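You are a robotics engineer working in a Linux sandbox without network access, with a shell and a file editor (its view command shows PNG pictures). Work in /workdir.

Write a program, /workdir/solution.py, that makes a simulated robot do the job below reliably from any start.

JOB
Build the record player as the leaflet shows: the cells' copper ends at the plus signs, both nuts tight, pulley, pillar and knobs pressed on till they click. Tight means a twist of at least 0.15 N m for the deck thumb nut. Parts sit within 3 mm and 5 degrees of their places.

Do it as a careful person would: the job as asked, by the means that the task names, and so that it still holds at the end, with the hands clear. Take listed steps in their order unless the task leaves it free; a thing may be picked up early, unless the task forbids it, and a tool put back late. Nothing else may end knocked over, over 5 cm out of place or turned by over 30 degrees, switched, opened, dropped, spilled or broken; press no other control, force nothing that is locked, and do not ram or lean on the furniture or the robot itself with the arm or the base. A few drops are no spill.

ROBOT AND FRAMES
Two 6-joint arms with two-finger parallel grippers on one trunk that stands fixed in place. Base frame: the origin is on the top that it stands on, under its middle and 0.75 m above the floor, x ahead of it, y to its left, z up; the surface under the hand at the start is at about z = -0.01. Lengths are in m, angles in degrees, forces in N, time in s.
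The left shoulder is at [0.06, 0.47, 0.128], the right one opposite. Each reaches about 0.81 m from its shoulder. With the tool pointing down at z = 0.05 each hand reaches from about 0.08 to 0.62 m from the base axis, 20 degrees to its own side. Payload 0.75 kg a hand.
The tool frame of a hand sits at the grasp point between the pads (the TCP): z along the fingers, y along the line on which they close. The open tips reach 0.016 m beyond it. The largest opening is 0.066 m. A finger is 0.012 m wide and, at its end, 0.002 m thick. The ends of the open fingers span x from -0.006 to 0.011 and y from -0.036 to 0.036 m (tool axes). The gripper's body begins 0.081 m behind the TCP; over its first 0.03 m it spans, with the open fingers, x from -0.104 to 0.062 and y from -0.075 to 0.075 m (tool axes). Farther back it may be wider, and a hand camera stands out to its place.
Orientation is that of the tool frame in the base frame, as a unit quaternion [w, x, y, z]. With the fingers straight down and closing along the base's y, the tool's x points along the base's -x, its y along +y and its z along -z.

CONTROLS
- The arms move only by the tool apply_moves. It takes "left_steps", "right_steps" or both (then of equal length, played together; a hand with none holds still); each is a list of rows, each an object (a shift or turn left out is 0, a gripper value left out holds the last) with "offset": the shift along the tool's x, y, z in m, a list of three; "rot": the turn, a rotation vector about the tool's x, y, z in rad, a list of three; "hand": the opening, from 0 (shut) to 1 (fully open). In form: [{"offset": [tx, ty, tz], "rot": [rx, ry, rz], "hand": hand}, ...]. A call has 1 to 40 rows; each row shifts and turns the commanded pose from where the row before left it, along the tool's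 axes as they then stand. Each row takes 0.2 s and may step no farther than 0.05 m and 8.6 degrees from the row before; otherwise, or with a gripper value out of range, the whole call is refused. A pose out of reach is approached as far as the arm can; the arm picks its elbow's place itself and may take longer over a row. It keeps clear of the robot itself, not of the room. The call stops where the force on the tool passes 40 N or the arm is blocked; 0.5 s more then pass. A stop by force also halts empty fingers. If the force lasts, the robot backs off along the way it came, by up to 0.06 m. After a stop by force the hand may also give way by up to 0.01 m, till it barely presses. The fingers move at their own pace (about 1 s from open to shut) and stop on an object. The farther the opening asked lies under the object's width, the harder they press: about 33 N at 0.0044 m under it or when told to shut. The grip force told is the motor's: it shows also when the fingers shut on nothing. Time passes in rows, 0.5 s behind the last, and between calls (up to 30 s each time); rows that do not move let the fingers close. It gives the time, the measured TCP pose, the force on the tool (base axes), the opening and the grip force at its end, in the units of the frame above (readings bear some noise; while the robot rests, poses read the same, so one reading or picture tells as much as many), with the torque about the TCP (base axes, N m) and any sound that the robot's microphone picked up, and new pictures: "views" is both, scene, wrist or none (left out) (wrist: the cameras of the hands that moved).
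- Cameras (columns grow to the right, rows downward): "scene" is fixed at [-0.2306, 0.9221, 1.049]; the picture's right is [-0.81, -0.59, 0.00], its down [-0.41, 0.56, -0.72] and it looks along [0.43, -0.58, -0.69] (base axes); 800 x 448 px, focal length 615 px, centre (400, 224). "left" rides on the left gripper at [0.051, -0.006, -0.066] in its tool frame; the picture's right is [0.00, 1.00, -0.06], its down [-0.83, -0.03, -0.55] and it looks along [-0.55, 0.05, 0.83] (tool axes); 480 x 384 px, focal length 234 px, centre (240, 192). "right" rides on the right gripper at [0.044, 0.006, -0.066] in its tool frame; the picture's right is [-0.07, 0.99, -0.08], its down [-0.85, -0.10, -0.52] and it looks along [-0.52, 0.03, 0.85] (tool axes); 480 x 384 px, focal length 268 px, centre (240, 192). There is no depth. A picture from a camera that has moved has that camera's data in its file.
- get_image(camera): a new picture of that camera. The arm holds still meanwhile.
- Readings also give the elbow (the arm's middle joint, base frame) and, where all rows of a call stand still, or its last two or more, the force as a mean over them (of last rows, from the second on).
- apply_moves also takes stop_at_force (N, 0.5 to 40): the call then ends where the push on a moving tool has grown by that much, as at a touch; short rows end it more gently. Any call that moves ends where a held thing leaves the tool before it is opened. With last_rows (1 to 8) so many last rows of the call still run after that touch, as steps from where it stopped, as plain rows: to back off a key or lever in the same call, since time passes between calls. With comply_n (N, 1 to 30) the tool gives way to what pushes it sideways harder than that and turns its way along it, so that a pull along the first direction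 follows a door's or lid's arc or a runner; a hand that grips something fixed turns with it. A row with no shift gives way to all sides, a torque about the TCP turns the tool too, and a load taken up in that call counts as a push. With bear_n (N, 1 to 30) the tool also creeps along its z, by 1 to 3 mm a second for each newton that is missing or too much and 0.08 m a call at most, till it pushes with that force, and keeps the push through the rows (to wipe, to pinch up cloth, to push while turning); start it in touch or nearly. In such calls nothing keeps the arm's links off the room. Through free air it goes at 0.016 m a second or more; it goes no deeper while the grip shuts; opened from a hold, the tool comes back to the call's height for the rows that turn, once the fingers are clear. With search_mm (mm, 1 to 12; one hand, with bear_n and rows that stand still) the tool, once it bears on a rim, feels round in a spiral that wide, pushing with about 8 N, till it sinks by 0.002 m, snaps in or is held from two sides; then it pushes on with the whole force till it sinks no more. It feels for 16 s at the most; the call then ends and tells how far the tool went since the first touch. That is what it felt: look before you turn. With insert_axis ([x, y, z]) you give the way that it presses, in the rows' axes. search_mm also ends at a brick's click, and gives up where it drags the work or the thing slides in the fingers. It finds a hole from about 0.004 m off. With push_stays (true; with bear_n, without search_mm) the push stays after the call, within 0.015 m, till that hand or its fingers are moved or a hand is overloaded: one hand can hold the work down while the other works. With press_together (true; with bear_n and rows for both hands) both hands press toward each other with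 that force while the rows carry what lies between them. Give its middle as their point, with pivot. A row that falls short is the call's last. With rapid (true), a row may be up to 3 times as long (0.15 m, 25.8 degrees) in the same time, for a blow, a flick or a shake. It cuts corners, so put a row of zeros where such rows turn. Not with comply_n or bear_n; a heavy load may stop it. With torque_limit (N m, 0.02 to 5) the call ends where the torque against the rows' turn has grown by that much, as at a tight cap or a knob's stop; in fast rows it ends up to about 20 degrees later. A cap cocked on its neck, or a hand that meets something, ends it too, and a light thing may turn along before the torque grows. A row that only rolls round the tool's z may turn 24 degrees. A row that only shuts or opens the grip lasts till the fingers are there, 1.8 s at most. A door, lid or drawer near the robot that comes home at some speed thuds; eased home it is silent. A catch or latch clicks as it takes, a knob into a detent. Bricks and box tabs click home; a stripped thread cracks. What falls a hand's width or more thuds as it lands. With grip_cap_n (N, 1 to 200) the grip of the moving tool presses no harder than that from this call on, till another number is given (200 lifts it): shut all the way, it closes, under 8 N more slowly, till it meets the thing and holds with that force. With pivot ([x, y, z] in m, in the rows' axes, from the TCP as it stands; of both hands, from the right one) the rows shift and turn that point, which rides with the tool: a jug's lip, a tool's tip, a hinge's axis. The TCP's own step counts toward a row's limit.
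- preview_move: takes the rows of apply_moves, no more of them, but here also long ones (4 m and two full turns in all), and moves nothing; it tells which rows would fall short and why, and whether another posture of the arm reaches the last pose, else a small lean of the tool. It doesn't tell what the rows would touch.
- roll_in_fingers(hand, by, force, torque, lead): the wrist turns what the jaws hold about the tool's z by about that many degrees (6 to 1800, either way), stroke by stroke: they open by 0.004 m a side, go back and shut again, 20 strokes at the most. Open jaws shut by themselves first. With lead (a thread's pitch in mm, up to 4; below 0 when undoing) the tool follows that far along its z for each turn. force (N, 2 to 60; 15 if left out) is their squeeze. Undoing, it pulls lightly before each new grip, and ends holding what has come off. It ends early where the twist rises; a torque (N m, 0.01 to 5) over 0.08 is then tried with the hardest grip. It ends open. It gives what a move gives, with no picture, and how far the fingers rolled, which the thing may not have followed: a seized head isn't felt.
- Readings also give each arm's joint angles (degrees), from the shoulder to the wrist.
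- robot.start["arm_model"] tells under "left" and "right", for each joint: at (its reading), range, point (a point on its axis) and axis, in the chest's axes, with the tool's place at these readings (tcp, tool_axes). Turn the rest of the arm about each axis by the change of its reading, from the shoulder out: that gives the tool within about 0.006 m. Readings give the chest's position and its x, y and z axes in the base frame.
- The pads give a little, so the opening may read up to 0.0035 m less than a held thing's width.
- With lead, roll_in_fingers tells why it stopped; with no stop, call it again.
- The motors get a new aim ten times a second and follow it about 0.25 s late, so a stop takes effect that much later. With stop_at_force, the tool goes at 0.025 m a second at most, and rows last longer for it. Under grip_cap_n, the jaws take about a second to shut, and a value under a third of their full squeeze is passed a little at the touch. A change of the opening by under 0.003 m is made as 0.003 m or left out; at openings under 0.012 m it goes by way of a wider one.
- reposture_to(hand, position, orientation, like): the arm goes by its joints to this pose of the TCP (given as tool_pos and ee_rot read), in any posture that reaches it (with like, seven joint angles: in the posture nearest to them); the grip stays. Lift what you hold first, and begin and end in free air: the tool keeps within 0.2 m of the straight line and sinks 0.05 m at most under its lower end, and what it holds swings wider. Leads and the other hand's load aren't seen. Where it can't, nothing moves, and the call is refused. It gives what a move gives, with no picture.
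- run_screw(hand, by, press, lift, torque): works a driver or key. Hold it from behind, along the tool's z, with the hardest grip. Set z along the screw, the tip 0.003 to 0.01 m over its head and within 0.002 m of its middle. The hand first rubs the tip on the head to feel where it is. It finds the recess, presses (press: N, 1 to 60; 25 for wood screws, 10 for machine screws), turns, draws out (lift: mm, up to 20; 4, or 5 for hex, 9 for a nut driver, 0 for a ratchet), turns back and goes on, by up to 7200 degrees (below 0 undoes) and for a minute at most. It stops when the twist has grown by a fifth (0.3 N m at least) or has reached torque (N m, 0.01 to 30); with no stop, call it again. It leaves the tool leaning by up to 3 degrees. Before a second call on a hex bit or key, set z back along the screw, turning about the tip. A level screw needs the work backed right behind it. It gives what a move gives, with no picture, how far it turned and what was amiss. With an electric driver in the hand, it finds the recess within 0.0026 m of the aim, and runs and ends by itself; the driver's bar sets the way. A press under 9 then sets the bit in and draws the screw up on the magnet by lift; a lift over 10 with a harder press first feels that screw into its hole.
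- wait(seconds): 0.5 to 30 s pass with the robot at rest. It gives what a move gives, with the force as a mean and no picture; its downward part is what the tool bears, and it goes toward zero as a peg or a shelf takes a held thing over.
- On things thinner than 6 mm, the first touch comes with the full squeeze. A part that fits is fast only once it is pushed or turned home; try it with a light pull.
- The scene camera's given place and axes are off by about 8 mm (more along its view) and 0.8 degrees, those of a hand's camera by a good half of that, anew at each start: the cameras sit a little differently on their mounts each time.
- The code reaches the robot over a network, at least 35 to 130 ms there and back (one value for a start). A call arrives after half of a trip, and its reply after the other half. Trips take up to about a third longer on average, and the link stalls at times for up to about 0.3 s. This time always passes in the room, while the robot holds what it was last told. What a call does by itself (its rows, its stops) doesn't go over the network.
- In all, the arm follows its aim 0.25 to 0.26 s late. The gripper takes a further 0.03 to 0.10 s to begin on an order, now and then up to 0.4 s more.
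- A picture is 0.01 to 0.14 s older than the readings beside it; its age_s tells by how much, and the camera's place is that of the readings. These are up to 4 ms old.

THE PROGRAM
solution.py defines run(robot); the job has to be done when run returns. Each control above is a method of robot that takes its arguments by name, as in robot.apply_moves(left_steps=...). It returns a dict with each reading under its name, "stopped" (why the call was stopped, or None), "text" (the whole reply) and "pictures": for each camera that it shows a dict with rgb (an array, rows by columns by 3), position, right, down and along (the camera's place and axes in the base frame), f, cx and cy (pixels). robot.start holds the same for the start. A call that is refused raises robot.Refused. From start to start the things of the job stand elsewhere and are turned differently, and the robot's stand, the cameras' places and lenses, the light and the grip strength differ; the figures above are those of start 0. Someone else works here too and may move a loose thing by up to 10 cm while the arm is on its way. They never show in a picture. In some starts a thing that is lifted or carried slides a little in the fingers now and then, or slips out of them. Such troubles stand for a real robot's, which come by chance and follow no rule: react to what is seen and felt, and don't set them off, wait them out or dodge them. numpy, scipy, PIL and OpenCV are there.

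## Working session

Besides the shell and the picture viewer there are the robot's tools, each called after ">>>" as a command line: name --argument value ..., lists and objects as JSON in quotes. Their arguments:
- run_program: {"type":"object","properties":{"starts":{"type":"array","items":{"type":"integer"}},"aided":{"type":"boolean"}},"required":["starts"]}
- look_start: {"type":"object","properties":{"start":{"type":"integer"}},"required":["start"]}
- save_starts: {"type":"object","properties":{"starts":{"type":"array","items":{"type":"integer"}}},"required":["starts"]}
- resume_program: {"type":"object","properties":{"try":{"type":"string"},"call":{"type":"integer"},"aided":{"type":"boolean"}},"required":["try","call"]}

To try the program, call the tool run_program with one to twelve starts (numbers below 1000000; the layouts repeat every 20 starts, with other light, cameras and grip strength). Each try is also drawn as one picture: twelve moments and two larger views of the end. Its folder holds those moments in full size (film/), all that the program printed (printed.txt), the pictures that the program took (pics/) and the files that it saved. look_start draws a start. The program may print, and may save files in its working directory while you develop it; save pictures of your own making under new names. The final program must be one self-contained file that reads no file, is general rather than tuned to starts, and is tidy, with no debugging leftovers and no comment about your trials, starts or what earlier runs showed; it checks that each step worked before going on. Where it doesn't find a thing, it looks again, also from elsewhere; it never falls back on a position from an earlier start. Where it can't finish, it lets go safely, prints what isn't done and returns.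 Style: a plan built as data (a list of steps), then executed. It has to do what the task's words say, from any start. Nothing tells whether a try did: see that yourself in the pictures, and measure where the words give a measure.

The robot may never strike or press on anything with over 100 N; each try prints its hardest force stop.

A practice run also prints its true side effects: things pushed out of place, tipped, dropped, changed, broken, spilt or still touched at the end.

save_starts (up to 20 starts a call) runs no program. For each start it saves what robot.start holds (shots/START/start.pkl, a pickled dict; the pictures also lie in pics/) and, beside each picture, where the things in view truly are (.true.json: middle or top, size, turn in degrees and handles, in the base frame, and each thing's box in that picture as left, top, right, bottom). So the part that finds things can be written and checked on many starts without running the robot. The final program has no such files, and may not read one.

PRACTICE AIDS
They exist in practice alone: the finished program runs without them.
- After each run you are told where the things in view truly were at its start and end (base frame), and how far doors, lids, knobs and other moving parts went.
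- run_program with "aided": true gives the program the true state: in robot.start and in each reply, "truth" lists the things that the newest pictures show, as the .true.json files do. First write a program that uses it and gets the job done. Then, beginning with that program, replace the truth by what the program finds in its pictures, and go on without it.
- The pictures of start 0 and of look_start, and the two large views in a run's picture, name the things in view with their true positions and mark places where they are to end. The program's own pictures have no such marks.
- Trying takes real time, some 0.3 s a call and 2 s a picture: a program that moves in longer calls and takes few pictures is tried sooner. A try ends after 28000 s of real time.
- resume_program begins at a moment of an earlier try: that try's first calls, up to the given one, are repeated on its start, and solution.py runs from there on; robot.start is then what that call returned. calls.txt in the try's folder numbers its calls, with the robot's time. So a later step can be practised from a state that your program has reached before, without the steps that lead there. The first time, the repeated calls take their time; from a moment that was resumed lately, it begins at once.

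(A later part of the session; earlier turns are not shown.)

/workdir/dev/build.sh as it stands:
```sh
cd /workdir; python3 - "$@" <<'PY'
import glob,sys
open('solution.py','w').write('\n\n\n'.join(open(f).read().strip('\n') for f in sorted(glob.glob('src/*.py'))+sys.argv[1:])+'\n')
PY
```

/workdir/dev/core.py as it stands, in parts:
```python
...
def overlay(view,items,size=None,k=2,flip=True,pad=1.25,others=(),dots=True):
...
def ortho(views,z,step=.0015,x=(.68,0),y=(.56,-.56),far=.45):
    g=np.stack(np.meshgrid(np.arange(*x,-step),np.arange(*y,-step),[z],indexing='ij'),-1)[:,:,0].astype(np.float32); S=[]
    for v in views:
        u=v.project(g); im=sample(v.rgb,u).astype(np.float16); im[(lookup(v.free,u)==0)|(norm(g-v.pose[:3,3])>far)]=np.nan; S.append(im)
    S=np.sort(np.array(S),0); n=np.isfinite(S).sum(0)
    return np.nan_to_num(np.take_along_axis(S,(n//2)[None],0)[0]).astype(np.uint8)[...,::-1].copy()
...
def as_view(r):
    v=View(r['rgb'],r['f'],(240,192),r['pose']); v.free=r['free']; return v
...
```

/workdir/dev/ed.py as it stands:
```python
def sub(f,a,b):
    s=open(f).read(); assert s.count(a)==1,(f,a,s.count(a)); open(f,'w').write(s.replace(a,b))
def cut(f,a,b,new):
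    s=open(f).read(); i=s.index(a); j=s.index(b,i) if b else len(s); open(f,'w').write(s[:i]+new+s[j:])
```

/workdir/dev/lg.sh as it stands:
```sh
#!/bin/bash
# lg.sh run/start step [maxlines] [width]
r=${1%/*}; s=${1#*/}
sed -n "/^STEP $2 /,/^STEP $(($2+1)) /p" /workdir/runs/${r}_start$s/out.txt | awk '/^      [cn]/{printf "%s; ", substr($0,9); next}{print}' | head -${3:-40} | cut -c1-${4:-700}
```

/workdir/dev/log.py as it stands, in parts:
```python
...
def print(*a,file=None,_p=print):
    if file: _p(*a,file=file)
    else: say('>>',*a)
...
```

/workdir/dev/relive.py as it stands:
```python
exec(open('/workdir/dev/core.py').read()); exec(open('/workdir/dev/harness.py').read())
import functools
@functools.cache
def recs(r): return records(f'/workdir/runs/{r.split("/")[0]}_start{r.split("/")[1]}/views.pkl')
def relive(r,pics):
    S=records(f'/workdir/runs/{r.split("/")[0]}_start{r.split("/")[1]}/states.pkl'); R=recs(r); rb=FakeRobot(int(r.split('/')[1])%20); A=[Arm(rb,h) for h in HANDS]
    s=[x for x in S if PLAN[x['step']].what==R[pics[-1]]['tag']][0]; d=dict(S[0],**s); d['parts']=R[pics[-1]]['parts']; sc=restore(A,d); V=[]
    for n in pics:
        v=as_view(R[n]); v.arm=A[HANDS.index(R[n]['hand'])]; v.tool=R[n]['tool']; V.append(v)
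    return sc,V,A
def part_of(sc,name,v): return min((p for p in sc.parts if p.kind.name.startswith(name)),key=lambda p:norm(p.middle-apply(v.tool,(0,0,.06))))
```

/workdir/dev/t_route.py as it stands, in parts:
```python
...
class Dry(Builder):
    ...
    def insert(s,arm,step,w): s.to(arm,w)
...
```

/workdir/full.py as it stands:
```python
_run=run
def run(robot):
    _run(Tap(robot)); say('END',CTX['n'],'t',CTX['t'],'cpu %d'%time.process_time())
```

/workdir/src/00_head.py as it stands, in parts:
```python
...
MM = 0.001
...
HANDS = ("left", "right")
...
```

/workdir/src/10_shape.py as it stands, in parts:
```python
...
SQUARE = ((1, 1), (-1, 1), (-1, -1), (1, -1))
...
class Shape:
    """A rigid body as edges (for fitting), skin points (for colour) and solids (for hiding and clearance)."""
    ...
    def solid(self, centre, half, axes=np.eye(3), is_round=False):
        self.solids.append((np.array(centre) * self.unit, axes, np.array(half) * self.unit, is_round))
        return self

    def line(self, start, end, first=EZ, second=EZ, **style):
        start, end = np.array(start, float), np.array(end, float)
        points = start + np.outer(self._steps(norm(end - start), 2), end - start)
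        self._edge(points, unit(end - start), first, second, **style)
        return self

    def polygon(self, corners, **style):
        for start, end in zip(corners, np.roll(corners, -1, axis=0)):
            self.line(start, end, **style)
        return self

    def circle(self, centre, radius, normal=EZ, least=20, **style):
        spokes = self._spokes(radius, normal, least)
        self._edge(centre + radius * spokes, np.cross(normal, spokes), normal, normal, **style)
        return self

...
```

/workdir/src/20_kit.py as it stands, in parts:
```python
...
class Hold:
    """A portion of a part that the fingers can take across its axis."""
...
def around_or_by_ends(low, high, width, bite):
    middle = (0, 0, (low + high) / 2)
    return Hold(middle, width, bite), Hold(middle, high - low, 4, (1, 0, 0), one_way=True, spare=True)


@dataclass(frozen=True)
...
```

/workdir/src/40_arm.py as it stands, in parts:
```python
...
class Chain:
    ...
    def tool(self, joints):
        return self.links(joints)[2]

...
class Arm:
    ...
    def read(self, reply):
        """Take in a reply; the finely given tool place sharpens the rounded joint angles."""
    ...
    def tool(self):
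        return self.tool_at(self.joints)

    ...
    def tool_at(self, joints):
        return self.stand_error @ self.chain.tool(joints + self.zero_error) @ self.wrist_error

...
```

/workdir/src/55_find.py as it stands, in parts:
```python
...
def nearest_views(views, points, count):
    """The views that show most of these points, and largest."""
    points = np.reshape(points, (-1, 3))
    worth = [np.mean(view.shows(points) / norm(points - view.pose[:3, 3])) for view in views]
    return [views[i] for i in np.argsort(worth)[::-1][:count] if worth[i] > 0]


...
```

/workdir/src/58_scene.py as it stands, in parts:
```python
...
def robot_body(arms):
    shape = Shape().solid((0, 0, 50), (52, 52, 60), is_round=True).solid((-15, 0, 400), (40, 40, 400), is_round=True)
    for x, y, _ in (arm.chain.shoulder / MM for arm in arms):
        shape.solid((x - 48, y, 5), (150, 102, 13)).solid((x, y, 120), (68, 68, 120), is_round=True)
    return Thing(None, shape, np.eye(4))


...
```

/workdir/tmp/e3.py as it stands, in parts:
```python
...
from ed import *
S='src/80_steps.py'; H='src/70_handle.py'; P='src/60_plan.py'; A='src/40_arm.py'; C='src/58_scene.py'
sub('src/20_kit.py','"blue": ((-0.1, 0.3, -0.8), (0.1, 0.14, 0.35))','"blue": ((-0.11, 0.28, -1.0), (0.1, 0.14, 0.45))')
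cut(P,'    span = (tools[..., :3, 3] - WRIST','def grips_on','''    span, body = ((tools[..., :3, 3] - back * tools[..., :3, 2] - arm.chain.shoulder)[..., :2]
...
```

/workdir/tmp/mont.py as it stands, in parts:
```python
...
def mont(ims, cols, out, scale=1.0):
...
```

View /workdir/tmp/a.png

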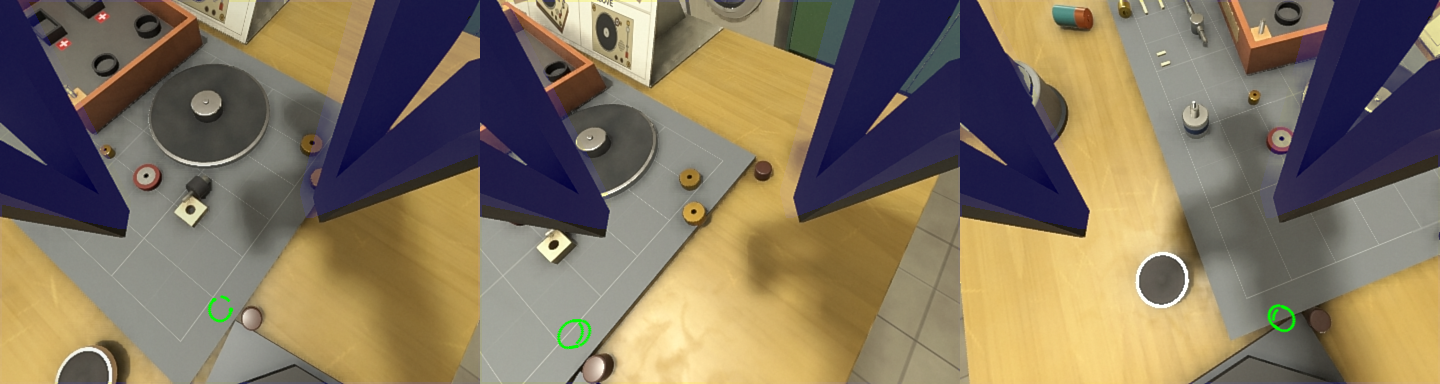

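```bash
cd /workdir; cat >> dev/relive.py <<'EOF'
def surveyed(r):
    sc,_,A=relive(r,(36,)); V=[]
    for R in recs(r)[:36]:
        v=as_view(R); v.arm=a=A[HANDS.index(R['hand'])]; v.tool=a.tool_at(R['joints']); v.pose=v.tool@a.mount; V.append(v)
    return sc,V,A
EOF
cat > tmp/a4.py <<'EOF'
exec(open('/workdir/dev/relive.py').read())
sc,V,A=surveyed('024/36'); x,y,_=A[1].chain.shoulder/MM; print(sc.table)
sh=Shape(1,6).polygon([(x-48+150*i,y+102*j,0) for i,j in SQUARE]); sh2=Shape(1,6).polygon([(x-48+150*i,y+102*j,18) for i,j in SQUARE])
ims=[overlay(v,[(sh,np.eye(4)),(sh2,np.eye(4))],k=1) for v in nearest_views(V,np.array([[.15,-.39,0],[.12,-.4,0]]),1)]
sc,V,A=relive('024/29',(44,45,46,47,48)); print(sc.table)
ims+=[overlay(v,[(sh,np.eye(4)),(sh2,np.eye(4))],k=1) for v in V]
mont(ims,3,'/workdir/tmp/a.png')
EOF
python3 tmp/a4.py
```

```text
-0.005927619378829122
-0.0006876792862508408
```

View /workdir/tmp/a.png

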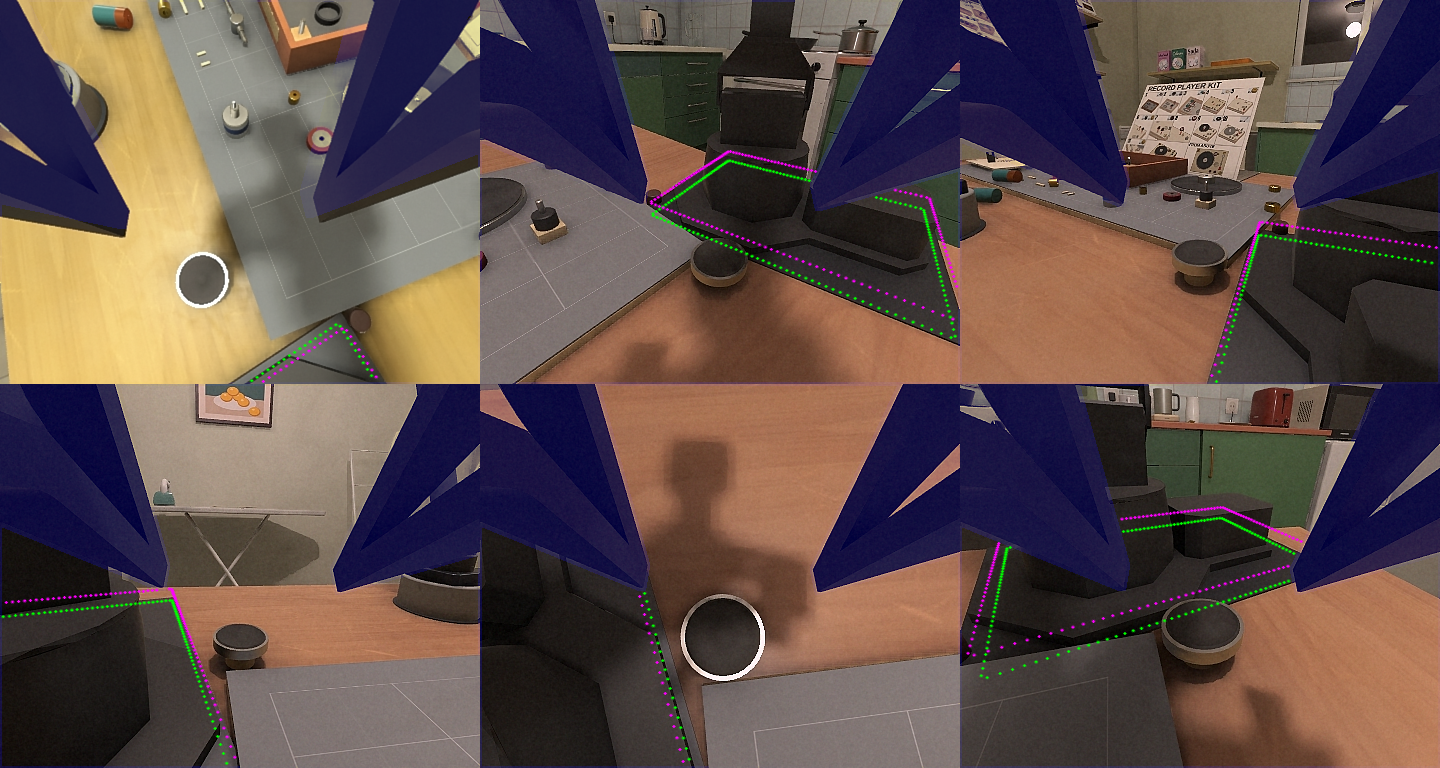

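```bash
cd /workdir; cat > tmp/a4.py <<'EOF'
exec(open('/workdir/dev/relive.py').read())
sc,V,A=surveyed('024/36'); x,y,_=A[1].chain.shoulder
V0=nearest_views(V,np.array([[.15,-.39,0],[.12,-.4,0]]),1)
sc,V,A=relive('024/29',(44,45,46,47,48)); ims=[]
for v,z in ((V0[0],0),(V[0],.01),(V[3],.01),(V[1],.01)):
    im=ortho([v],z,.001,(x+.14,x-.22),(y+.16,y-.12)); im=(255*(im/255)**.5).astype(np.uint8)
    for k in range(-200,150,50):
        cv2.line(im,(0,140-k),(8,140-k),(0,255,255)); cv2.putText(im,str(k),(10,144-k),0,.35,(0,255,255))
        for j in range(-100,151,50): cv2.circle(im,(160-j,140-k),1,(0,255,255),-1)
    ims.append(im)
mont(ims,4,'/workdir/tmp/a.png')
EOF
python3 tmp/a4.py
```

```text
(no output)
```

View /workdir/tmp/a.png

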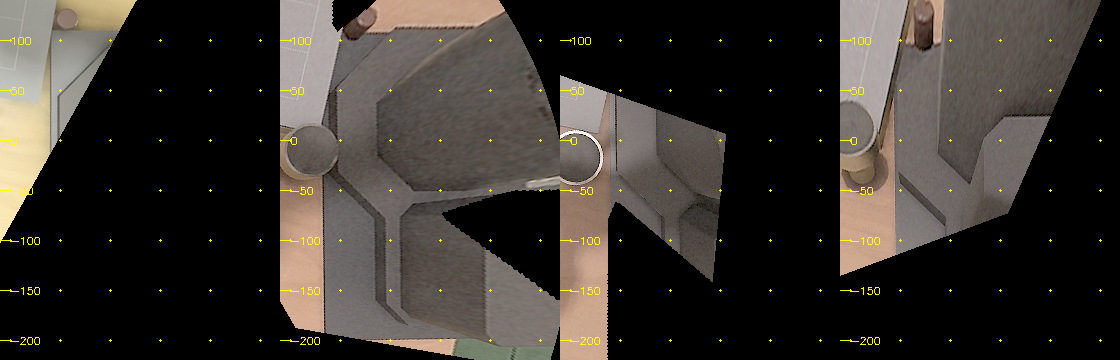

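```bash
cd /workdir; python3 - <<'EOF'
import sys; sys.path.insert(0,'dev')
from ed import *
sub('src/58_scene.py','''        shape.solid((x - 48, y, 5), (150, 102, 13)).solid((x, y, 120), (68, 68, 120), is_round=True)
''','''        shape.solid((x - 45, y, -10), (155, 109, 10)).solid((x - 125, y, 0), (60, 55, 60))
        shape.solid((x, y, 0), (105, 105, 11), is_round=True).solid((x, y, 120), (68, 68, 120), is_round=True)
''')
sub('src/20_kit.py','''    middle = (0, 0, (low + high) / 2)
    return Hold(middle, width, bite), Hold(middle, high - low, 4, (1, 0, 0), one_way=True, spare=True)
''','''    middle = (0, 0, (low + high) / 2)
    return (Hold(middle, width, bite), Hold(middle, high - low, 4, (1, 0, 0), one_way=True, spare=True),
            Hold(middle, width, bite - 4, spare=True))
''')
EOF
python3 dev/t_route.py 16 9 & python3 dev/t_route.py 4 1; wait
```

```text
4 23s spe:r8>8 mot:r14>14 cel:l8>8 dec:l14>14 nut:r0>0(r0) nut:r0>0l8>8(l4) pil:r4>4 pul:r14>14 idl:r21>21 pla:r21>21 ton:r21>22 cou:r4>11
1 49s dec:l4>4 nut:r0>0(r0) nut:r0>0l0>0(l0) kno:r8>8 kno:r14>14 idl:r4>4 pla:r14>14 ton:r21>20 cou:l0>0r0>1
16 52s spe:r4>4 mot:r4>4 cel:l8>8 dec:l8>8 nut:r0>0(r0) nut:r0>0l8>8(l4) pil:r4>8r45>45 pul:r8>8 kno:r14>14r0>0 idl:r14>14 pla:r21>21 ton:r4>5 cou:r4>5
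9 25s spe:r8>8 cel:l8>8 cel:l10>0 dec:l4>4 nut:r0>0(r0) nut:r0>0l8>8(l4) pil:r4>4 kno:r8>8 idl:r4>4 pla:r14>14 ton:r4>5 cou:r0>1
```

```bash
cd /workdir; bash dev/build.sh dev/harness.py dev/log.py full.py; rm -rf runs/00[1-9]_start*/pics runs/01*_start*/pics; df -h /workdir | tail -1
```

```text
/dev/vda        252G  7.6G   74G  10% /
```

>>> run_program --starts '[21,22,23,24,26,29,31,32,34,36]' --aided true

```text
start 21: the program ran to its end; ended at 1893 s after 1385 calls; force stops 2, the hardest at 40 N; side effects: none; picture: runs/025_start21/film.png
truly, at the start (base frame, m): record player case middle [0.36, -0.003, 0.032], turned -101.0 degrees; turntable motor middle [0.148, -0.153, 0.027], turned -103.0 degrees; small loudspeaker middle [0.135, -0.229, 0.015], turned -103.0 degrees; baby cell middle [0.136, 0.177, 0.003], turned -40.0 degrees; baby cell middle [0.128, 0.102, 0.003], turned 74.0 degrees; deck plate middle [0.377, 0.273, 0.026], turned 168.0 degrees; idler wheel middle [0.215, -0.222, 0.007], turned -103.0 degrees; turntable platter middle [0.321, -0.241, 0.014], turned 120.0 degrees; tone arm middle [0.238, 0.007, 0.011], turned 167.0 degrees; counterweight middle [0.32, 0.167, 0.011], turned 167.0 degrees; deck thumb nut middle [0.282, -0.368, 0.008], turned 71.0 degrees; deck thumb nut middle [0.316, -0.377, 0.008], turned -98.0 degrees; motor pulley middle [0.224, -0.161, 0.008], turned -103.0 degrees; tone arm pillar middle [0.224, -0.289, 0.021], turned -172.0 degrees; push-on control cap middle [0.091, -0.354, 0.01], turned -34.0 degrees; push-on control cap middle [0.215, -0.372, 0.01], turned -97.0 degrees
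truly, at the end (base frame, m): record player case middle [0.353, -0.001, 0.032], turned -100.0 degrees; deck plate middle [0.354, -0.002, 0.062], turned -100.0 degrees; idler wheel middle [0.215, -0.223, 0.007], turned -103.0 degrees; turntable platter middle [0.321, -0.241, 0.014], turned 120.0 degrees; tone arm middle [0.238, 0.007, 0.011], turned 167.0 degrees; deck thumb nut middle [0.256, -0.102, 0.056], turned -144.0 degrees; deck thumb nut middle [0.451, 0.099, 0.056], turned 126.0 degrees; motor pulley middle [0.224, -0.161, 0.008], turned -103.0 degrees; tone arm pillar middle [0.388, -0.113, 0.061], turned -53.0 degrees; push-on control cap middle [0.091, -0.354, 0.01], turned -34.0 degrees; push-on control cap middle [0.215, -0.372, 0.01], turned -97.0 degrees

start 22: the program ran to its end; ended at 1578 s after 1087 calls; force stops 0; side effects: none; picture: runs/025_start22/film.png
truly, at the start (base frame, m): record player case middle [0.424, -0.004, 0.04], turned -89.0 degrees; turntable motor middle [0.224, -0.202, 0.035], turned -90.0 degrees; small loudspeaker middle [0.252, -0.465, 0.011], turned 66.0 degrees; baby cell middle [0.228, 0.137, 0.022], turned 2.0 degrees; baby cell middle [0.154, 0.075, 0.016], turned 7.0 degrees; deck plate middle [0.359, 0.28, 0.034], turned 180.0 degrees; idler wheel middle [0.307, -0.257, 0.014], turned -90.0 degrees; turntable platter middle [0.439, -0.295, 0.021], turned 59.0 degrees; tone arm middle [0.279, -0.02, 0.018], turned 180.0 degrees; counterweight middle [0.187, 0.021, 0.017], turned 31.0 degrees; deck thumb nut middle [0.47, -0.402, 0.015], turned -107.0 degrees; deck thumb nut middle [0.321, -0.416, 0.015], turned 88.0 degrees; motor pulley middle [0.303, -0.193, 0.015], turned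 -90.0 degrees; tone arm pillar middle [0.348, -0.293, 0.02], turned 31.0 degrees; push-on control cap middle [0.28, -0.298, 0.017], turned -104.0 degrees; push-on control cap middle [0.4, -0.386, 0.017], turned 60.0 degrees
truly, at the end (base frame, m): record player case middle [0.423, -0.003, 0.04], turned -88.0 degrees; turntable motor middle [0.49, -0.061, 0.045], turned -78.0 degrees; deck plate middle [0.424, -0.003, 0.071], turned -88.0 degrees; idler wheel middle [0.49, -0.037, 0.069], turned -18.0 degrees; turntable platter middle [0.428, 0.032, 0.077], turned 121.0 degrees; tone arm middle [0.442, -0.108, 0.084], turned -89.0 degrees; counterweight middle [0.504, -0.107, 0.084], turned -89.0 degrees; deck thumb nut middle [0.5, 0.119, 0.065], turned -61.0 degrees; deck thumb nut middle [0.346, -0.126, 0.065], turned 46.0 degrees; motor pulley middle [0.49, -0.061, 0.069], turned -60.0 degrees; tone arm pillar middle [0.481, -0.107, 0.07], turned 91.0 degrees; push-on control cap middle [0.346, -0.04, 0.07], turned -59.0 degrees; push-on control cap middle [0.347, -0.08, 0.07], turned 162.0 degrees

start 23: the program ran to its end; ended at 1730 s after 1026 calls; force stops 0; side effects: none; picture: runs/025_start23/film.png
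truly, at the start (base frame, m): record player case middle [0.391, 0.032, 0.037], turned -81.0 degrees; turntable motor middle [0.188, -0.149, 0.032], turned -92.0 degrees; small loudspeaker middle [0.095, -0.253, 0.008], turned -69.0 degrees; baby cell middle [0.101, 0.108, 0.007], turned -62.0 degrees; baby cell middle [0.206, 0.056, 0.019], turned 88.0 degrees; deck plate middle [0.35, 0.303, 0.03], turned -174.0 degrees; idler wheel middle [0.268, -0.205, 0.011], turned -92.0 degrees; turntable platter middle [0.388, -0.246, 0.018], turned 123.0 degrees; tone arm middle [0.248, 0.025, 0.015], turned 178.0 degrees; counterweight middle [0.137, 0.107, 0.002], turned -116.0 degrees; deck thumb nut middle [0.328, -0.37, 0.012], turned 92.0 degrees; deck thumb nut middle [0.448, -0.35, 0.012], turned -161.0 degrees; motor pulley middle [0.265, -0.143, 0.012], turned -92.0 degrees; tone arm pillar middle [0.265, -0.272, 0.029], turned 108.0 degrees; push-on control cap middle [0.197, -0.336, 0.014], turned -74.0 degrees; push-on control cap middle [0.279, -0.359, 0.014], turned -123.0 degrees
truly, at the end (base frame, m): record player case middle [0.389, 0.034, 0.037], turned -81.0 degrees; deck plate middle [0.389, 0.035, 0.067], turned -81.0 degrees; idler wheel middle [0.456, 0.009, 0.065], turned 125.0 degrees; turntable platter middle [0.388, 0.069, 0.072], turned -9.0 degrees; tone arm middle [0.418, -0.065, 0.079], turned -81.0 degrees; counterweight middle [0.478, -0.056, 0.079], turned -80.0 degrees; deck thumb nut middle [0.329, -0.093, 0.061], turned 154.0 degrees; deck thumb nut middle [0.449, 0.161, 0.061], turned -150.0 degrees; motor pulley middle [0.461, -0.014, 0.065], turned 41.0 degrees; tone arm pillar middle [0.456, -0.06, 0.066], turned 89.0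 degrees; push-on control cap middle [0.318, -0.011, 0.066], turned 16.0 degrees; push-on control cap middle [0.324, -0.049, 0.066], turned -4.0 degrees

start 24: the program ran to its end; ended at 1963 s after 1343 calls; force stops 0; side effects: none; picture: runs/025_start24/film.png
truly, at the start (base frame, m): record player case middle [0.426, 0.004, 0.039], turned -94.0 degrees; turntable motor middle [0.236, -0.163, 0.034], turned -91.0 degrees; small loudspeaker middle [0.169, -0.372, 0.011], turned -69.0 degrees; baby cell middle [0.248, 0.12, 0.021], turned 89.0 degrees; baby cell middle [0.248, 0.04, 0.021], turned 89.0 degrees; deck plate middle [0.372, 0.315, 0.033], turned 4.0 degrees; idler wheel middle [0.316, -0.216, 0.014], turned -91.0 degrees; turntable platter middle [0.438, -0.259, 0.021], turned -41.0 degrees; tone arm middle [0.175, 0.105, 0.006], turned 4.0 degrees; counterweight middle [0.233, -0.054, 0.017], turned -91.0 degrees; deck thumb nut middle [0.347, -0.348, 0.015], turned 84.0 degrees; deck thumb nut middle [0.424, -0.426, 0.003], turned -49.0 degrees; motor pulley middle [0.312, -0.155, 0.015], turned -91.0 degrees; tone arm pillar middle [0.316, -0.282, 0.031], turned 18.0 degrees; push-on control cap middle [0.238, -0.312, 0.017], turned 75.0 degrees; push-on control cap middle [0.468, -0.432, 0.005], turned 179.0 degrees
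truly, at the end (base frame, m): record player case middle [0.422, 0.006, 0.039], turned -92.0 degrees; deck plate middle [0.421, 0.007, 0.069], turned -92.0 degrees; idler wheel middle [0.483, -0.03, 0.067], turned -143.0 degrees; turntable platter middle [0.427, 0.04, 0.074], turned -63.0 degrees; tone arm middle [0.432, -0.096, 0.081], turned -91.0 degrees; counterweight middle [0.492, -0.097, 0.081], turned 89.0 degrees; deck thumb nut middle [0.34, -0.106, 0.063], turned -24.0 degrees; deck thumb nut middle [0.504, 0.119, 0.063], turned -153.0 degrees; push-on control cap middle [0.344, -0.024, 0.068], turned 162.0 degrees; push-on control cap middle [0.343, -0.062, 0.068], turned -12.0 degrees

start 26: the program ran to its end; ended at 2344 s after 1474 calls; force stops 0; side effects: none; picture: runs/025_start26/film.png
truly, at the start (base frame, m): record player case middle [0.426, -0.029, 0.041], turned -80.0 degrees; turntable motor middle [0.286, -0.246, 0.036], turned -80.0 degrees; small loudspeaker middle [0.23, -0.406, 0.013], turned -66.0 degrees; baby cell middle [0.104, 0.151, 0.012], turned 49.0 degrees; baby cell middle [0.211, -0.055, 0.023], turned -70.0 degrees; deck plate middle [0.322, 0.242, 0.035], turned -167.0 degrees; idler wheel middle [0.374, -0.283, 0.016], turned -80.0 degrees; turntable platter middle [0.51, -0.26, 0.023], turned 49.0 degrees; tone arm middle [0.306, -0.065, 0.02], turned -170.0 degrees; counterweight middle [0.166, -0.079, 0.008], turned -30.0 degrees; deck thumb nut middle [0.433, -0.41, 0.017], turned 99.0 degrees; deck thumb nut middle [0.618, -0.376, 0.011], turned 142.0 degrees; motor pulley middle [0.358, -0.223, 0.017], turned -80.0 degrees; tone arm pillar middle [0.386, -0.348, 0.033], turned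 -80.0 degrees; push-on control cap middle [0.311, -0.473, 0.007], turned -39.0 degrees; push-on control cap middle [0.569, -0.376, 0.019], turned 148.0 degrees
truly, at the end (base frame, m): record player case middle [0.42, -0.026, 0.041], turned -77.0 degrees; deck plate middle [0.421, -0.026, 0.071], turned -77.0 degrees; idler wheel middle [0.49, -0.047, 0.069], turned -9.0 degrees; turntable platter middle [0.418, 0.007, 0.076], turned 71.0 degrees; tone arm middle [0.457, -0.122, 0.083], turned -78.0 degrees; counterweight middle [0.515, -0.109, 0.082], turned -78.0 degrees; deck thumb nut middle [0.371, -0.155, 0.065], turned -23.0 degrees; deck thumb nut middle [0.469, 0.104, 0.065], turned -102.0 degrees; motor pulley middle [0.493, -0.068, 0.069], turned -105.0 degrees; tone arm pillar middle [0.494, -0.114, 0.07], turned -81.0 degrees; push-on control cap middle [0.363, -0.113, 0.07], turned -76.0 degrees; push-on control cap middle [0.355, -0.076, 0.07], turned -153.0 degrees

start 29: the program ran to its end; ended at 1917 s after 1122 calls; force stops 1, the hardest at 48 N; side effects: none; picture: runs/025_start29/film.png
truly, at the start (base frame, m): record player case middle [0.37, -0.013, 0.04], turned -105.0 degrees; turntable motor middle [0.153, -0.147, 0.035], turned -103.0 degrees; small loudspeaker middle [0.033, -0.327, 0.012], turned -42.0 degrees; baby cell middle [0.194, 0.133, 0.022], turned -78.0 degrees; baby cell middle [0.108, 0.073, 0.011], turned 109.0 degrees; deck plate middle [0.392, 0.294, 0.034], turned 165.0 degrees; idler wheel middle [0.219, -0.216, 0.015], turned -103.0 degrees; turntable platter middle [0.333, -0.243, 0.022], turned -109.0 degrees; tone arm middle [0.244, 0.012, 0.019], turned 167.0 degrees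; counterweight middle [0.201, 0.021, 0.019], turned 36.0 degrees; deck thumb nut middle [0.226, -0.382, 0.016], turned 179.0 degrees; deck thumb nut middle [0.357, -0.38, 0.016], turned 0.0 degrees; motor pulley middle [0.229, -0.155, 0.016], turned -103.0 degrees; tone arm pillar middle [0.204, -0.281, 0.032], turned -103.0 degrees; push-on control cap middle [0.169, -0.395, 0.006], turned -24.0 degrees; push-on control cap middle [0.368, -0.441, 0.006], turned -114.0 degrees
truly, at the end (base frame, m): record player case middle [0.37, -0.013, 0.04], turned -105.0 degrees; deck plate middle [0.369, -0.012, 0.07], turned -105.0 degrees; idler wheel middle [0.219, -0.217, 0.015], turned -103.0 degrees; turntable platter middle [0.333, -0.243, 0.022], turned -109.0 degrees; tone arm middle [0.244, 0.012, 0.019], turned 167.0 degrees; counterweight middle [0.198, 0.019, 0.018], turned 36.0 degrees; deck thumb nut middle [0.265, -0.105, 0.064], turned 31.0 degrees; deck thumb nut middle [0.475, 0.079, 0.064], turned -29.0 degrees; motor pulley middle [0.416, -0.085, 0.068], turned 108.0 degrees; tone arm pillar middle [0.394, -0.125, 0.069], turned -105.0 degrees; push-on control cap middle [0.169, -0.395, 0.006], turned -24.0 degrees; push-on control cap middle [0.368, -0.441, 0.006], turned -114.0 degrees

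start 31: the program ran to its end; ended at 2039 s after 1294 calls; force stops 0; side effects: none; picture: runs/025_start31/film.png
truly, at the start (base frame, m): record player case middle [0.41, 0.043, 0.034], turned -96.0 degrees; turntable motor middle [0.2, -0.139, 0.029], turned -98.0 degrees; small loudspeaker middle [0.125, -0.217, 0.006], turned -109.0 degrees; baby cell middle [0.147, 0.124, 0.004], turned 138.0 degrees; baby cell middle [0.148, 0.075, 0.004], turned 61.0 degrees; deck plate middle [0.396, 0.318, 0.028], turned 172.0 degrees; idler wheel middle [0.267, -0.225, 0.008], turned -104.0 degrees; turntable platter middle [0.398, -0.208, 0.016], turned -75.0 degrees; tone arm middle [0.278, 0.033, 0.012], turned 172.0 degrees; counterweight middle [0.291, 0.149, 0.012], turned 17.0 degrees; deck thumb nut middle [0.315, -0.397, -0.002], turned -51.0 degrees; deck thumb nut middle [0.455, -0.362, 0.009], turned 113.0 degrees; motor pulley middle [0.279, -0.14, 0.009], turned -98.0 degrees; tone arm pillar middle [0.293, -0.263, 0.023], turned 153.0 degrees; push-on control cap middle [0.15, -0.353, 0.011], turned 36.0 degrees; push-on control cap middle [0.273, -0.338, 0.011], turned 100.0 degrees
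truly, at the end (base frame, m): record player case middle [0.407, 0.044, 0.034], turned -95.0 degrees; deck plate middle [0.407, 0.045, 0.065], turned -95.0 degrees; idler wheel middle [0.468, 0.003, 0.063], turned -148.0 degrees; turntable platter middle [0.415, 0.079, 0.07], turned -129.0 degrees; tone arm middle [0.412, -0.061, 0.078], turned -96.0 degrees; counterweight middle [0.474, -0.067, 0.077], turned -96.0 degrees; deck thumb nut middle [0.498, 0.156, 0.059], turned 24.0 degrees; deck thumb nut middle [0.317, -0.067, 0.059], turned 160.0 degrees; tone arm pillar middle [0.451, -0.065, 0.064], turned 104.0 degrees; push-on control cap middle [0.322, -0.022, 0.064], turned -58.0 degrees; push-on control cap middle [0.326, 0.017, 0.064], turned 106.0 degrees

start 32: the program ran to its end; ended at 1769 s after 1171 calls; force stops 0; side effects: none; picture: runs/025_start32/film.png
truly, at the start (base frame, m): record player case middle [0.416, 0.002, 0.037], turned -92.0 degrees; turntable motor middle [0.232, -0.179, 0.032], turned -92.0 degrees; small loudspeaker middle [0.196, -0.301, 0.02], turned -113.0 degrees; baby cell middle [0.166, 0.143, 0.008], turned -85.0 degrees; baby cell middle [0.201, 0.028, 0.019], turned 22.0 degrees; deck plate middle [0.378, 0.287, 0.031], turned -177.0 degrees; idler wheel middle [0.31, -0.234, 0.012], turned -92.0 degrees; turntable platter middle [0.455, -0.248, 0.019], turned -93.0 degrees; tone arm middle [0.291, -0.007, 0.016], turned 178.0 degrees; counterweight middle [0.146, 0.065, 0.004], turned -36.0 degrees; deck thumb nut middle [0.377, -0.381, 0.013], turned -67.0 degrees; deck thumb nut middle [0.425, -0.433, 0.002], turned -91.0 degrees; motor pulley middle [0.307, -0.173, 0.013],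 turned -92.0 degrees; tone arm pillar middle [0.282, -0.291, 0.026], turned -160.0 degrees; push-on control cap middle [0.263, -0.418, 0.006], turned -18.0 degrees; push-on control cap middle [0.331, -0.417, 0.003], turned 65.0 degrees
truly, at the end (base frame, m): record player case middle [0.414, 0.004, 0.037], turned -91.0 degrees; turntable motor middle [0.475, -0.055, 0.042], turned -104.0 degrees; deck plate middle [0.414, 0.004, 0.066], turned -91.0 degrees; idler wheel middle [0.476, -0.033, 0.065], turned -33.0 degrees; turntable platter middle [0.42, 0.037, 0.072], turned -42.0 degrees; tone arm middle [0.427, -0.098, 0.079], turned -91.0 degrees; counterweight middle [0.486, -0.099, 0.078], turned -91.0 degrees; deck thumb nut middle [0.335, -0.11, 0.061], turned 100.0 degrees; deck thumb nut middle [0.493, 0.117, 0.061], turned 122.0 degrees; motor pulley middle [0.475, -0.055, 0.065], turned -92.0 degrees; tone arm pillar middle [0.465, -0.098, 0.066], turned 160.0 degrees; push-on control cap middle [0.338, -0.067, 0.066], turned 99.0 degrees; push-on control cap middle [0.339, -0.029, 0.066], turned 153.0 degrees

start 34: the program ran to its end; ended at 1658 s after 1090 calls; force stops 0; side effects: none; picture: runs/025_start34/film.png
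truly, at the start (base frame, m): record player case middle [0.327, 0.038, 0.036], turned -104.0 degrees; turntable motor middle [0.098, -0.107, 0.032], turned -104.0 degrees; small loudspeaker middle [0.088, -0.19, 0.019], turned 40.0 degrees; baby cell middle [0.047, 0.19, 0.006], turned 63.0 degrees; baby cell middle [0.16, 0.096, 0.018], turned 76.0 degrees; deck plate middle [0.36, 0.309, 0.03], turned 176.0 degrees; idler wheel middle [0.166, -0.181, 0.01], turned -104.0 degrees; turntable platter middle [0.271, -0.211, 0.018], turned -14.0 degrees; tone arm middle [0.196, 0.056, 0.014], turned 166.0 degrees; counterweight middle [0.121, 0.005, 0.014], turned -104.0 degrees; deck thumb nut middle [0.171, -0.289, 0.011], turned 32.0 degrees; deck thumb nut middle [0.294, -0.348, 0.011], turned 21.0 degrees; motor pulley middle [0.177, -0.117, 0.011], turned -104.0 degrees; tone arm pillar middle [0.154, -0.223, 0.025], turned -78.0 degrees; push-on control cap middle [0.035, -0.207, 0.013], turned -23.0 degrees; push-on control cap middle [0.2, -0.381, 0.001], turned 103.0 degrees
truly, at the end (base frame, m): record player case middle [0.327, 0.037, 0.036], turned -104.0 degrees; turntable motor middle [0.375, -0.037, 0.041], turned -129.0 degrees; deck plate middle [0.328, 0.037, 0.068], turned -104.0 degrees; idler wheel middle [0.382, -0.015, 0.066], turned -89.0 degrees; turntable platter middle [0.342, 0.069, 0.073], turned -49.0 degrees; tone arm middle [0.316, -0.071, 0.08], turned -104.0 degrees; counterweight middle [0.376, -0.085, 0.08], turned -104.0 degrees; deck thumb nut middle [0.219, -0.059, 0.062], turned 140.0 degrees; deck thumb nut middle [0.436, 0.134, 0.062], turned 7.0 degrees; motor pulley middle [0.375, -0.037, 0.066], turned 77.0 degrees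; tone arm pillar middle [0.354, -0.08, 0.067], turned -143.0 degrees; push-on control cap middle [0.242, 0.022, 0.067], turned -38.0 degrees; push-on control cap middle [0.233, -0.017, 0.067], turned 77.0 degrees

start 36: the program ran to its end; ended at 1964 s after 1330 calls; force stops 0; side effects: none; picture: runs/025_start36/film.png
truly, at the start (base frame, m): record player case middle [0.402, 0.003, 0.037], turned -105.0 degrees; turntable motor middle [0.181, -0.135, 0.032], turned -100.0 degrees; small loudspeaker middle [0.066, -0.267, 0.008], turned 169.0 degrees; baby cell middle [0.253, 0.202, 0.019], turned 165.0 degrees; baby cell middle [0.12, 0.113, 0.007], turned -41.0 degrees; deck plate middle [0.382, 0.325, 0.03], turned 165.0 degrees; idler wheel middle [0.254, -0.202, 0.011], turned -100.0 degrees; turntable platter middle [0.363, -0.221, 0.018], turned -13.0 degrees; tone arm middle [0.264, 0.035, 0.015], turned 170.0 degrees; counterweight middle [0.186, 0.075, 0.015], turned 161.0 degrees; deck thumb nut middle [0.339, -0.381, 0.012], turned 111.0 degrees; deck thumb nut middle [0.374, -0.354, 0.012], turned 119.0 degrees; motor pulley middle [0.26, -0.138, 0.012], turned -100.0 degrees; tone arm pillar middle [0.264, -0.263, 0.019], turned -10.0 degrees; push-on control cap middle [0.178, -0.376, 0.002], turned 140.0 degrees; push-on control cap middle [0.428, -0.423, 0.002], turned 25.0 degrees
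truly, at the end (base frame, m): record player case middle [0.402, 0.002, 0.037], turned -106.0 degrees; deck plate middle [0.403, 0.002, 0.068], turned -106.0 degrees; idler wheel middle [0.455, -0.051, 0.066], turned -115.0 degrees; turntable platter middle [0.417, 0.034, 0.073], turned -40.0 degrees; tone arm middle [0.388, -0.103, 0.08], turned -107.0 degrees; counterweight middle [0.447, -0.121, 0.08], turned 73.0 degrees; deck thumb nut middle [0.512, 0.095, 0.062], turned -86.0 degrees; deck thumb nut middle [0.292, -0.091, 0.062], turned -53.0 degrees; motor pulley middle [0.448, -0.074, 0.066], turned 166.0 degrees; tone arm pillar middle [0.426, -0.114, 0.067], turned -34.0 degrees; push-on control cap middle [0.318, -0.01, 0.067], turned -160.0 degrees; push-on control cap middle [0.307, -0.048, 0.067], turned 110.0 degrees
```

```bash
cd /workdir; python3 dev/brief.py 025; ls runs/025_start21; tail -3 runs/025_start2[19]/out.txt | cut -c1-200
```

```text
[21] 5:T.04,T.06,T.06,T.26 | 6:T.04,T.04,T.02,T.07,T.03,!the nut is not where it was,nut 0.68 mv5 t0#120,T.03,T.05,T.26 | 7:noclick,noclick,the force on the tool passed its limit at 40 ,noclick,noclick,noclick,noclick,noclick,noclick,noclick,the force on the tool passed its limit at 40 ,noclick,noclick,noclick,noclick,noclick,!the pillar would not go home. Not done: pillar pressed in; pulley pres,END 1385 t 1892.8 cpu 191
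[22] 3:cell 0.74 mv0 t74#61 | 5:T.06,T.26 | 6:T.10,T.12,T.09,T.27 | 7:pill 0.35 mv1 t90#115,pickr38 | 8:p5 | 14:END 1087 t 1577.8 cpu 199
[23] 5:T.03,T.07,T.06,T.29 | 6:T.27 | 8:noclick | 13:!the tone arm is not where it was,FAIL tone 0.01#158,seek arm True [21.0 -59.6 0.8]#162 | 14:put,pickr45,heard: pop,coun 0.63 mv5 t89#180,pickr15,heard: snap,END 1026 t 1729.5 cpu 264
[24] 5:T.05,T.05,T.06,T.27 | 6:T.08,T.05,T.05,T.05,T.22 | 8:p6 | 10:knob 0.34 mv0 t0#132 | 14:!the fingers missed the counterweight,heard: pop,heard: snap,END 1343 t 1963.4 cpu 190
[26] 5:T.06,T.04,T.05,T.06,T.06,T.27 | 6:nut 0.72 mv0 t35#97,T.05,!the nut is not where it was,nut 0.69 mv7 t0#118,T.00,T.03,!the nut is not where it was,seek False [0.0 0.0 0.0]#128,seek False [0.0 0.0 0.0]#164,!the nut is lost,nut 0.74 mv4 t0#168,T.05,T.06,T.26 | 9:FAIL knob 0.00#186,seek True [-98.2 -12.5 0.5]#190 | 10:knob 0.29 mv0 t0#197 | 13:FAIL tone 0.23#221,seek arm True [-0.8 7.2 -1.6]#225,pickr8,heard: pop,heard: snap | 14:END 1474 t 2344.2 cpu 289
[29] 0:!out of the right arm's reach | 1:moto 0.32 mv1 t0#53 | 5:T.03,T.03,T.05,T.29 | 6:T.01,T.03,T.02,T.24 | 8:p3,noclick | 9:!out of the right arm's reach,!out of the right arm's reach,seek True [0.3 0.1 0.9]#143,!out of the right arm's reach,!out of the right arm's reach,seek True [0.2 -0.2 0.1]#151,!out of the right arm's reach,!out of the right arm's reach,seek True [0.6 0.2 0.9]#163,!out of the right arm's reach,!out of the right arm's reach,seek True [-0.3 0.2 0.0]#172,!out of the right arm's reach,!out of the right arm's reach,seek True [0.5 1.5 0.6]#184,the force on the tool passed its limit at 48 ,!stopped in row 3 (right hand): the force on the tool passed its limit ,!out of the right arm's reach,seek True [0.8 1.4 0.6]#197,!out of the right arm's reach,!out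 of the right arm's reach,!the knob would not go home. Not done: first knob pressed on; second kn,END 1122 t 1916.5 cpu 204
[31] 5:T.05,T.04,T.29 | 6:the held thing left the tool,!stopped in row 6 (right hand): the held thing left the tool; the comma,FAIL nut 0.05#100,seek True [-1.0 -20.4 -12.8]#104,T.04,T.03,T.09,T.26 | 7:FAIL pillar 0.09#128,seek True [55.3 -52.2 -8.2]#132,pill 0.31 mv0 t90#134,pickr37,NOTIN,p6 | 8:p5 | 14:put,p6,heard: pop,heard: snap,END 1294 t 2038.8 cpu 259
[32] 5:T.06,T.06,T.29 | 6:T.08,T.07,!the nut is not where it was,nut 0.75 mv5 t0#113,T.05,T.29 | 7:p7 | 9:p3 | 10:knob 0.37 mv0 t90#139,pickr38 | 14:END 1171 t 1769.3 cpu 224
[34] 1:FAIL motor 0.17#49,seek True [0.2 0.7 -0.4]#53 | 5:T.05,T.27 | 6:T.08,T.06,T.28 | 8:noclick | 10:knob 0.37 mv1 t0#142 | 14:!the fingers missed the counterweight,END 1090 t 1658.2 cpu 202
[36] 5:T.06,T.06,T.04,T.29 | 6:T.09,T.07,T.08,T.06,T.06,T.25 | 7:pill 0.42 mv2 t77#118,put,pickr45 | 9:put | 14:END 1330 t 1964.3 cpu 225
calls.txt
film
film.png
moves.pkl
out.txt
pics
printed.txt
solution.py
states.pkl
views.pkltail: option used in invalid context -- 3
```

```bash
cd /workdir; bash dev/lg.sh 025/21 7 16 260; echo; bash dev/lg.sh 025/23 14 60 330;  echo; bash dev/lg.sh 025/24 14 60 330
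```

```text
STEP 7 pillar pressed in call 1094 t 1449.4 real 3756
  measure pillar  0.45 moved [-0.4 -0.8 0.2] tilt 0 pic 128
    follow [-0.2 0.1 -0.0] 0.56 pic 129
  picked right lean 0 off [-0.9 0.0 -1.2] w 19.4/21.0 33N
    grip moved [-0.1 -0.1 0.1] [-0.2 0.2 -0.0] pic 130
    sight deck 0.87 [0.2 -0.4 -0.2]
    grip moved [0.1 -0.0 0.1] [-0.0 0.4 -0.0] pic 131
    sight deck 0.90 [0.3 0.4 -0.1]
[-0.4 0.2 2.3] 0 3; [-0.7 0.4 -1.3] 0 2; [-0.6 -0.5 -4.4] 0 2;   IN pecks 1 at [-0.6 -0.5 -4.4] lean 0
[-0.1 -0.6 -5.6] 0 3; [-0.5 -0.5 -7.9] 0 2; [0.1 0.1 -9.0] 0 8; [0.1 0.1 -8.9] 0 6; [0.2 0.0 -9.0] +6 13; [-0.1 -0.3 -9.6] +7 14; [-0.1 -0.3 -9.6] +7 17; [-0.1 -0.3 -9.6] +7 25; [-0.1 -0.4 -9.7] +4 27; [-0.1 -0.4 -9.7] +3 28; [0.0 -0.3 -9.7] +3 34;   bore 30.0
[-0.2 -0.3 -9.6] 0 6;    TEXT heard: snap
    sight deck 0.81 [-0.0 -0.0 -0.0]
  measure pillar  0.60 moved [-0.2 0.5 -0.6] tilt 0 pic 133
  rise -0.7
  truth pillar [109.6 55.6 61.9] tilt 0 yaw -53.0 case [0.353, -0.001] -100.0
    follow [0.1 0.1 0.1] 0.70 pic 134

STEP 14 counterweight on the tone arm call 928 t 1518.7 real 3031
  measure counterweight  0.44 moved [-0.5 0.4 0.2] tilt 0 pic 171
    follow [0.1 -1.2 0.5] 0.83 pic 172
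  picked left lean 0 off [-0.2 0.0 -0.3] w 15.8/17.2 33N
  put down at [210.0 -6.0 7.1] tilt 0
    grip moved [0.2 -0.1 -0.1] [-0.0 -0.0 -0.0] pic 173
  measure counterweight  0.79 moved [-0.9 0.9 -0.8] tilt 0 pic 175
    follow [-0.4 0.7 0.2] 0.81 pic 176
  picked right lean 45 off [-0.5 -0.0 0.1] w 15.8/17.2 33N
    grip moved [-0.0 -0.1 -0.0] [-0.1 -0.2 0.1] pic 177
    sight deck 0.99 [0.4 0.3 0.0]
    sight tone arm 0.48 [0.0 -0.8 -0.0]
    grip moved [0.0 -0.1 -0.0] [-0.0 -0.1 0.0] pic 178
    sight deck 0.95 [-0.0 -0.0 0.0]
    sight tone arm 0.25 [-0.6 0.7 -0.0]
[1.2 0.2 -0.8] 0 2; [-0.2 0.7 1.0] 0 -2; [0.1 -1.8 1.7] 0 -3;    TEXT heard: pop
[-2.0 -1.8 2.7] 0 -4; [-2.5 -3.2 4.6] 0 -2; [1.5 -1.4 -1.7] 0 1; [2.5 -0.7 -1.8] 0 0; [-0.5 -0.3 0.5] 0 -3; [-1.1 -2.0 1.2] 0 -3; [-4.6 -2.7 1.6] 0 -2; [-8.1 -2.4 3.4] 0 -2;   IN pecks 2 at [-8.1 -2.4 3.4] lean 47
[-11.7 -2.2 4.7] 0 -2; [-14.5 -2.3 5.6] 0 -3; [-17.7 -2.3 6.5] 0 -3; [-19.9 -3.7 7.8] 0 -2;   bore 0  went 11.8 left -0.9 F 9
[-19.6 -3.9 7.6] 0 -2;     sight deck 0.77 [-0.2 -0.5 -0.3]
  measure counterweight  0.63 moved [4.6 2.0 -8.0] tilt 89 pic 180
  rise 2.6
  truth counterweight [106.8 78.5 77.5] tilt 130 yaw -79.0 case [0.389, 0.034] -81.0
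    follow [0.3 -0.3 0.3] 0.68 pic 181
  picked right lean 15 off [-0.1 -0.0 -2.7] w 15.8/17.2 33N
[-2.4 0.5 1.3] 0 0; [-4.1 -0.3 3.1] 0 -0; [-4.8 -0.8 4.8] 0 -0;   bore 0  went 4.8 left -0.4 F 15
[-4.2 -0.5 4.2] 0 -0;     sight deck 0.77 [-0.2 0.0 0.1]
  measure counterweight  0.69 moved [3.0 2.4 -5.0] tilt 89 pic 183
  rise 1.6
  truth counterweight [106.6 77.4 77.5] tilt 126 yaw -79.0 case [0.389, 0.034] -81.0
  measure deck  0.54 moved [0.2 0.2 0.1] tilt 0 pic 185
    sight deck 0.85 [0.2 -0.2 -0.2]
[0.2 1.1 -0.1] 0 8; [0.0 0.9 -0.3] +7 14; [-0.3 0.9 -0.5] +7 17; [-0.7 0.2 -0.7] +7 19;    TEXT heard: snap
[-0.5 -0.0 -1.3] +7 20;   bore 37.0 click went 1.3 left 4.0 F 20
>> Done: counterweight on the tone arm
END 1026 t 1729.5 cpu 264

STEP 14 counterweight on the tone arm call 1272 t 1820.6 real 4013
  measure counterweight  0.52 moved [0.2 -0.8 -0.1] tilt 90 pic 158
    follow [-0.3 0.4 0.0] 0.71 pic 159
>> counterweight on the tone arm: the fingers missed the counterweight; looking again
  measure deck  0.56 moved [-0.1 0.3 0.2] tilt 0 pic 161
  measure counterweight  0.49 moved [0.2 -0.3 -0.2] tilt 90 pic 163
    follow [0.5 0.7 0.1] 0.79 pic 164
  picked right lean 8 off [-1.5 0.0 2.5] w 14.8/17.0 27N
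    grip moved [0.5 -0.1 -0.0] [-0.0 -0.0 -0.0] pic 165
    sight deck 0.92 [0.7 -0.4 -1.3]
    sight tone arm 0.53 [-0.3 0.8 0.0]
    grip moved [0.0 -0.0 -0.0] [-0.0 -0.0 -0.0] pic 166
    sight deck 0.81 [0.0 0.2 -0.2]
    sight tone arm 0.49 [0.1 -0.0 0.0]
[2.5 -1.1 -0.5] 0 0; [0.4 -0.4 -0.5] 0 -0; [-0.8 -0.3 -0.3] 0 -1; [-2.5 -0.4 0.0] 0 0; [-5.7 -1.0 0.1] 0 1; [-9.1 -1.1 0.3] 0 1;   IN pecks 1 at [-9.1 -1.1 0.3] lean 14
[-12.6 -1.1 0.5] 0 1; [-16.9 -0.9 0.8] 0 -1; [-18.1 -0.8 1.1] 0 -1;    TEXT heard: pop
[-19.7 -2.4 2.4] 0 -2;   bore 0  went 10.5 left -0.6 F 4
[-19.2 -1.8 2.4] 0 -2;     sight deck 0.67 [-0.7 -0.2 1.3]
  measure counterweight  0.58 moved [1.3 3.1 -1.1] tilt 89 pic 168
  rise -0.2
  truth counterweight [106.3 76.7 77.2] tilt 32 yaw 89.0 case [0.422, 0.006] -92.0
  measure deck  0.53 moved [0.1 0.5 -0.3] tilt 0 pic 170
    sight deck 0.71 [0.4 -0.0 0.1]
[-0.2 0.8 -0.2] 0 2; [-2.0 -0.8 1.4] +2 -3; [-1.1 -0.4 0.3] +2 1; [-0.6 -0.1 -0.3] 2 2; [-0.4 0.0 -0.3] +2 6; [-0.2 0.1 -0.5] +6 8; [0.2 -0.1 -0.5] +7 15; [0.2 -0.0 -0.6] +7 18;    TEXT heard: snap
[-0.1 -0.4 -1.7] +7 20;   bore 37.0 click went 1.7 left 4.8 F 20
>> Done: counterweight on the tone arm
END 1343 t 1963.4 cpu 190
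```

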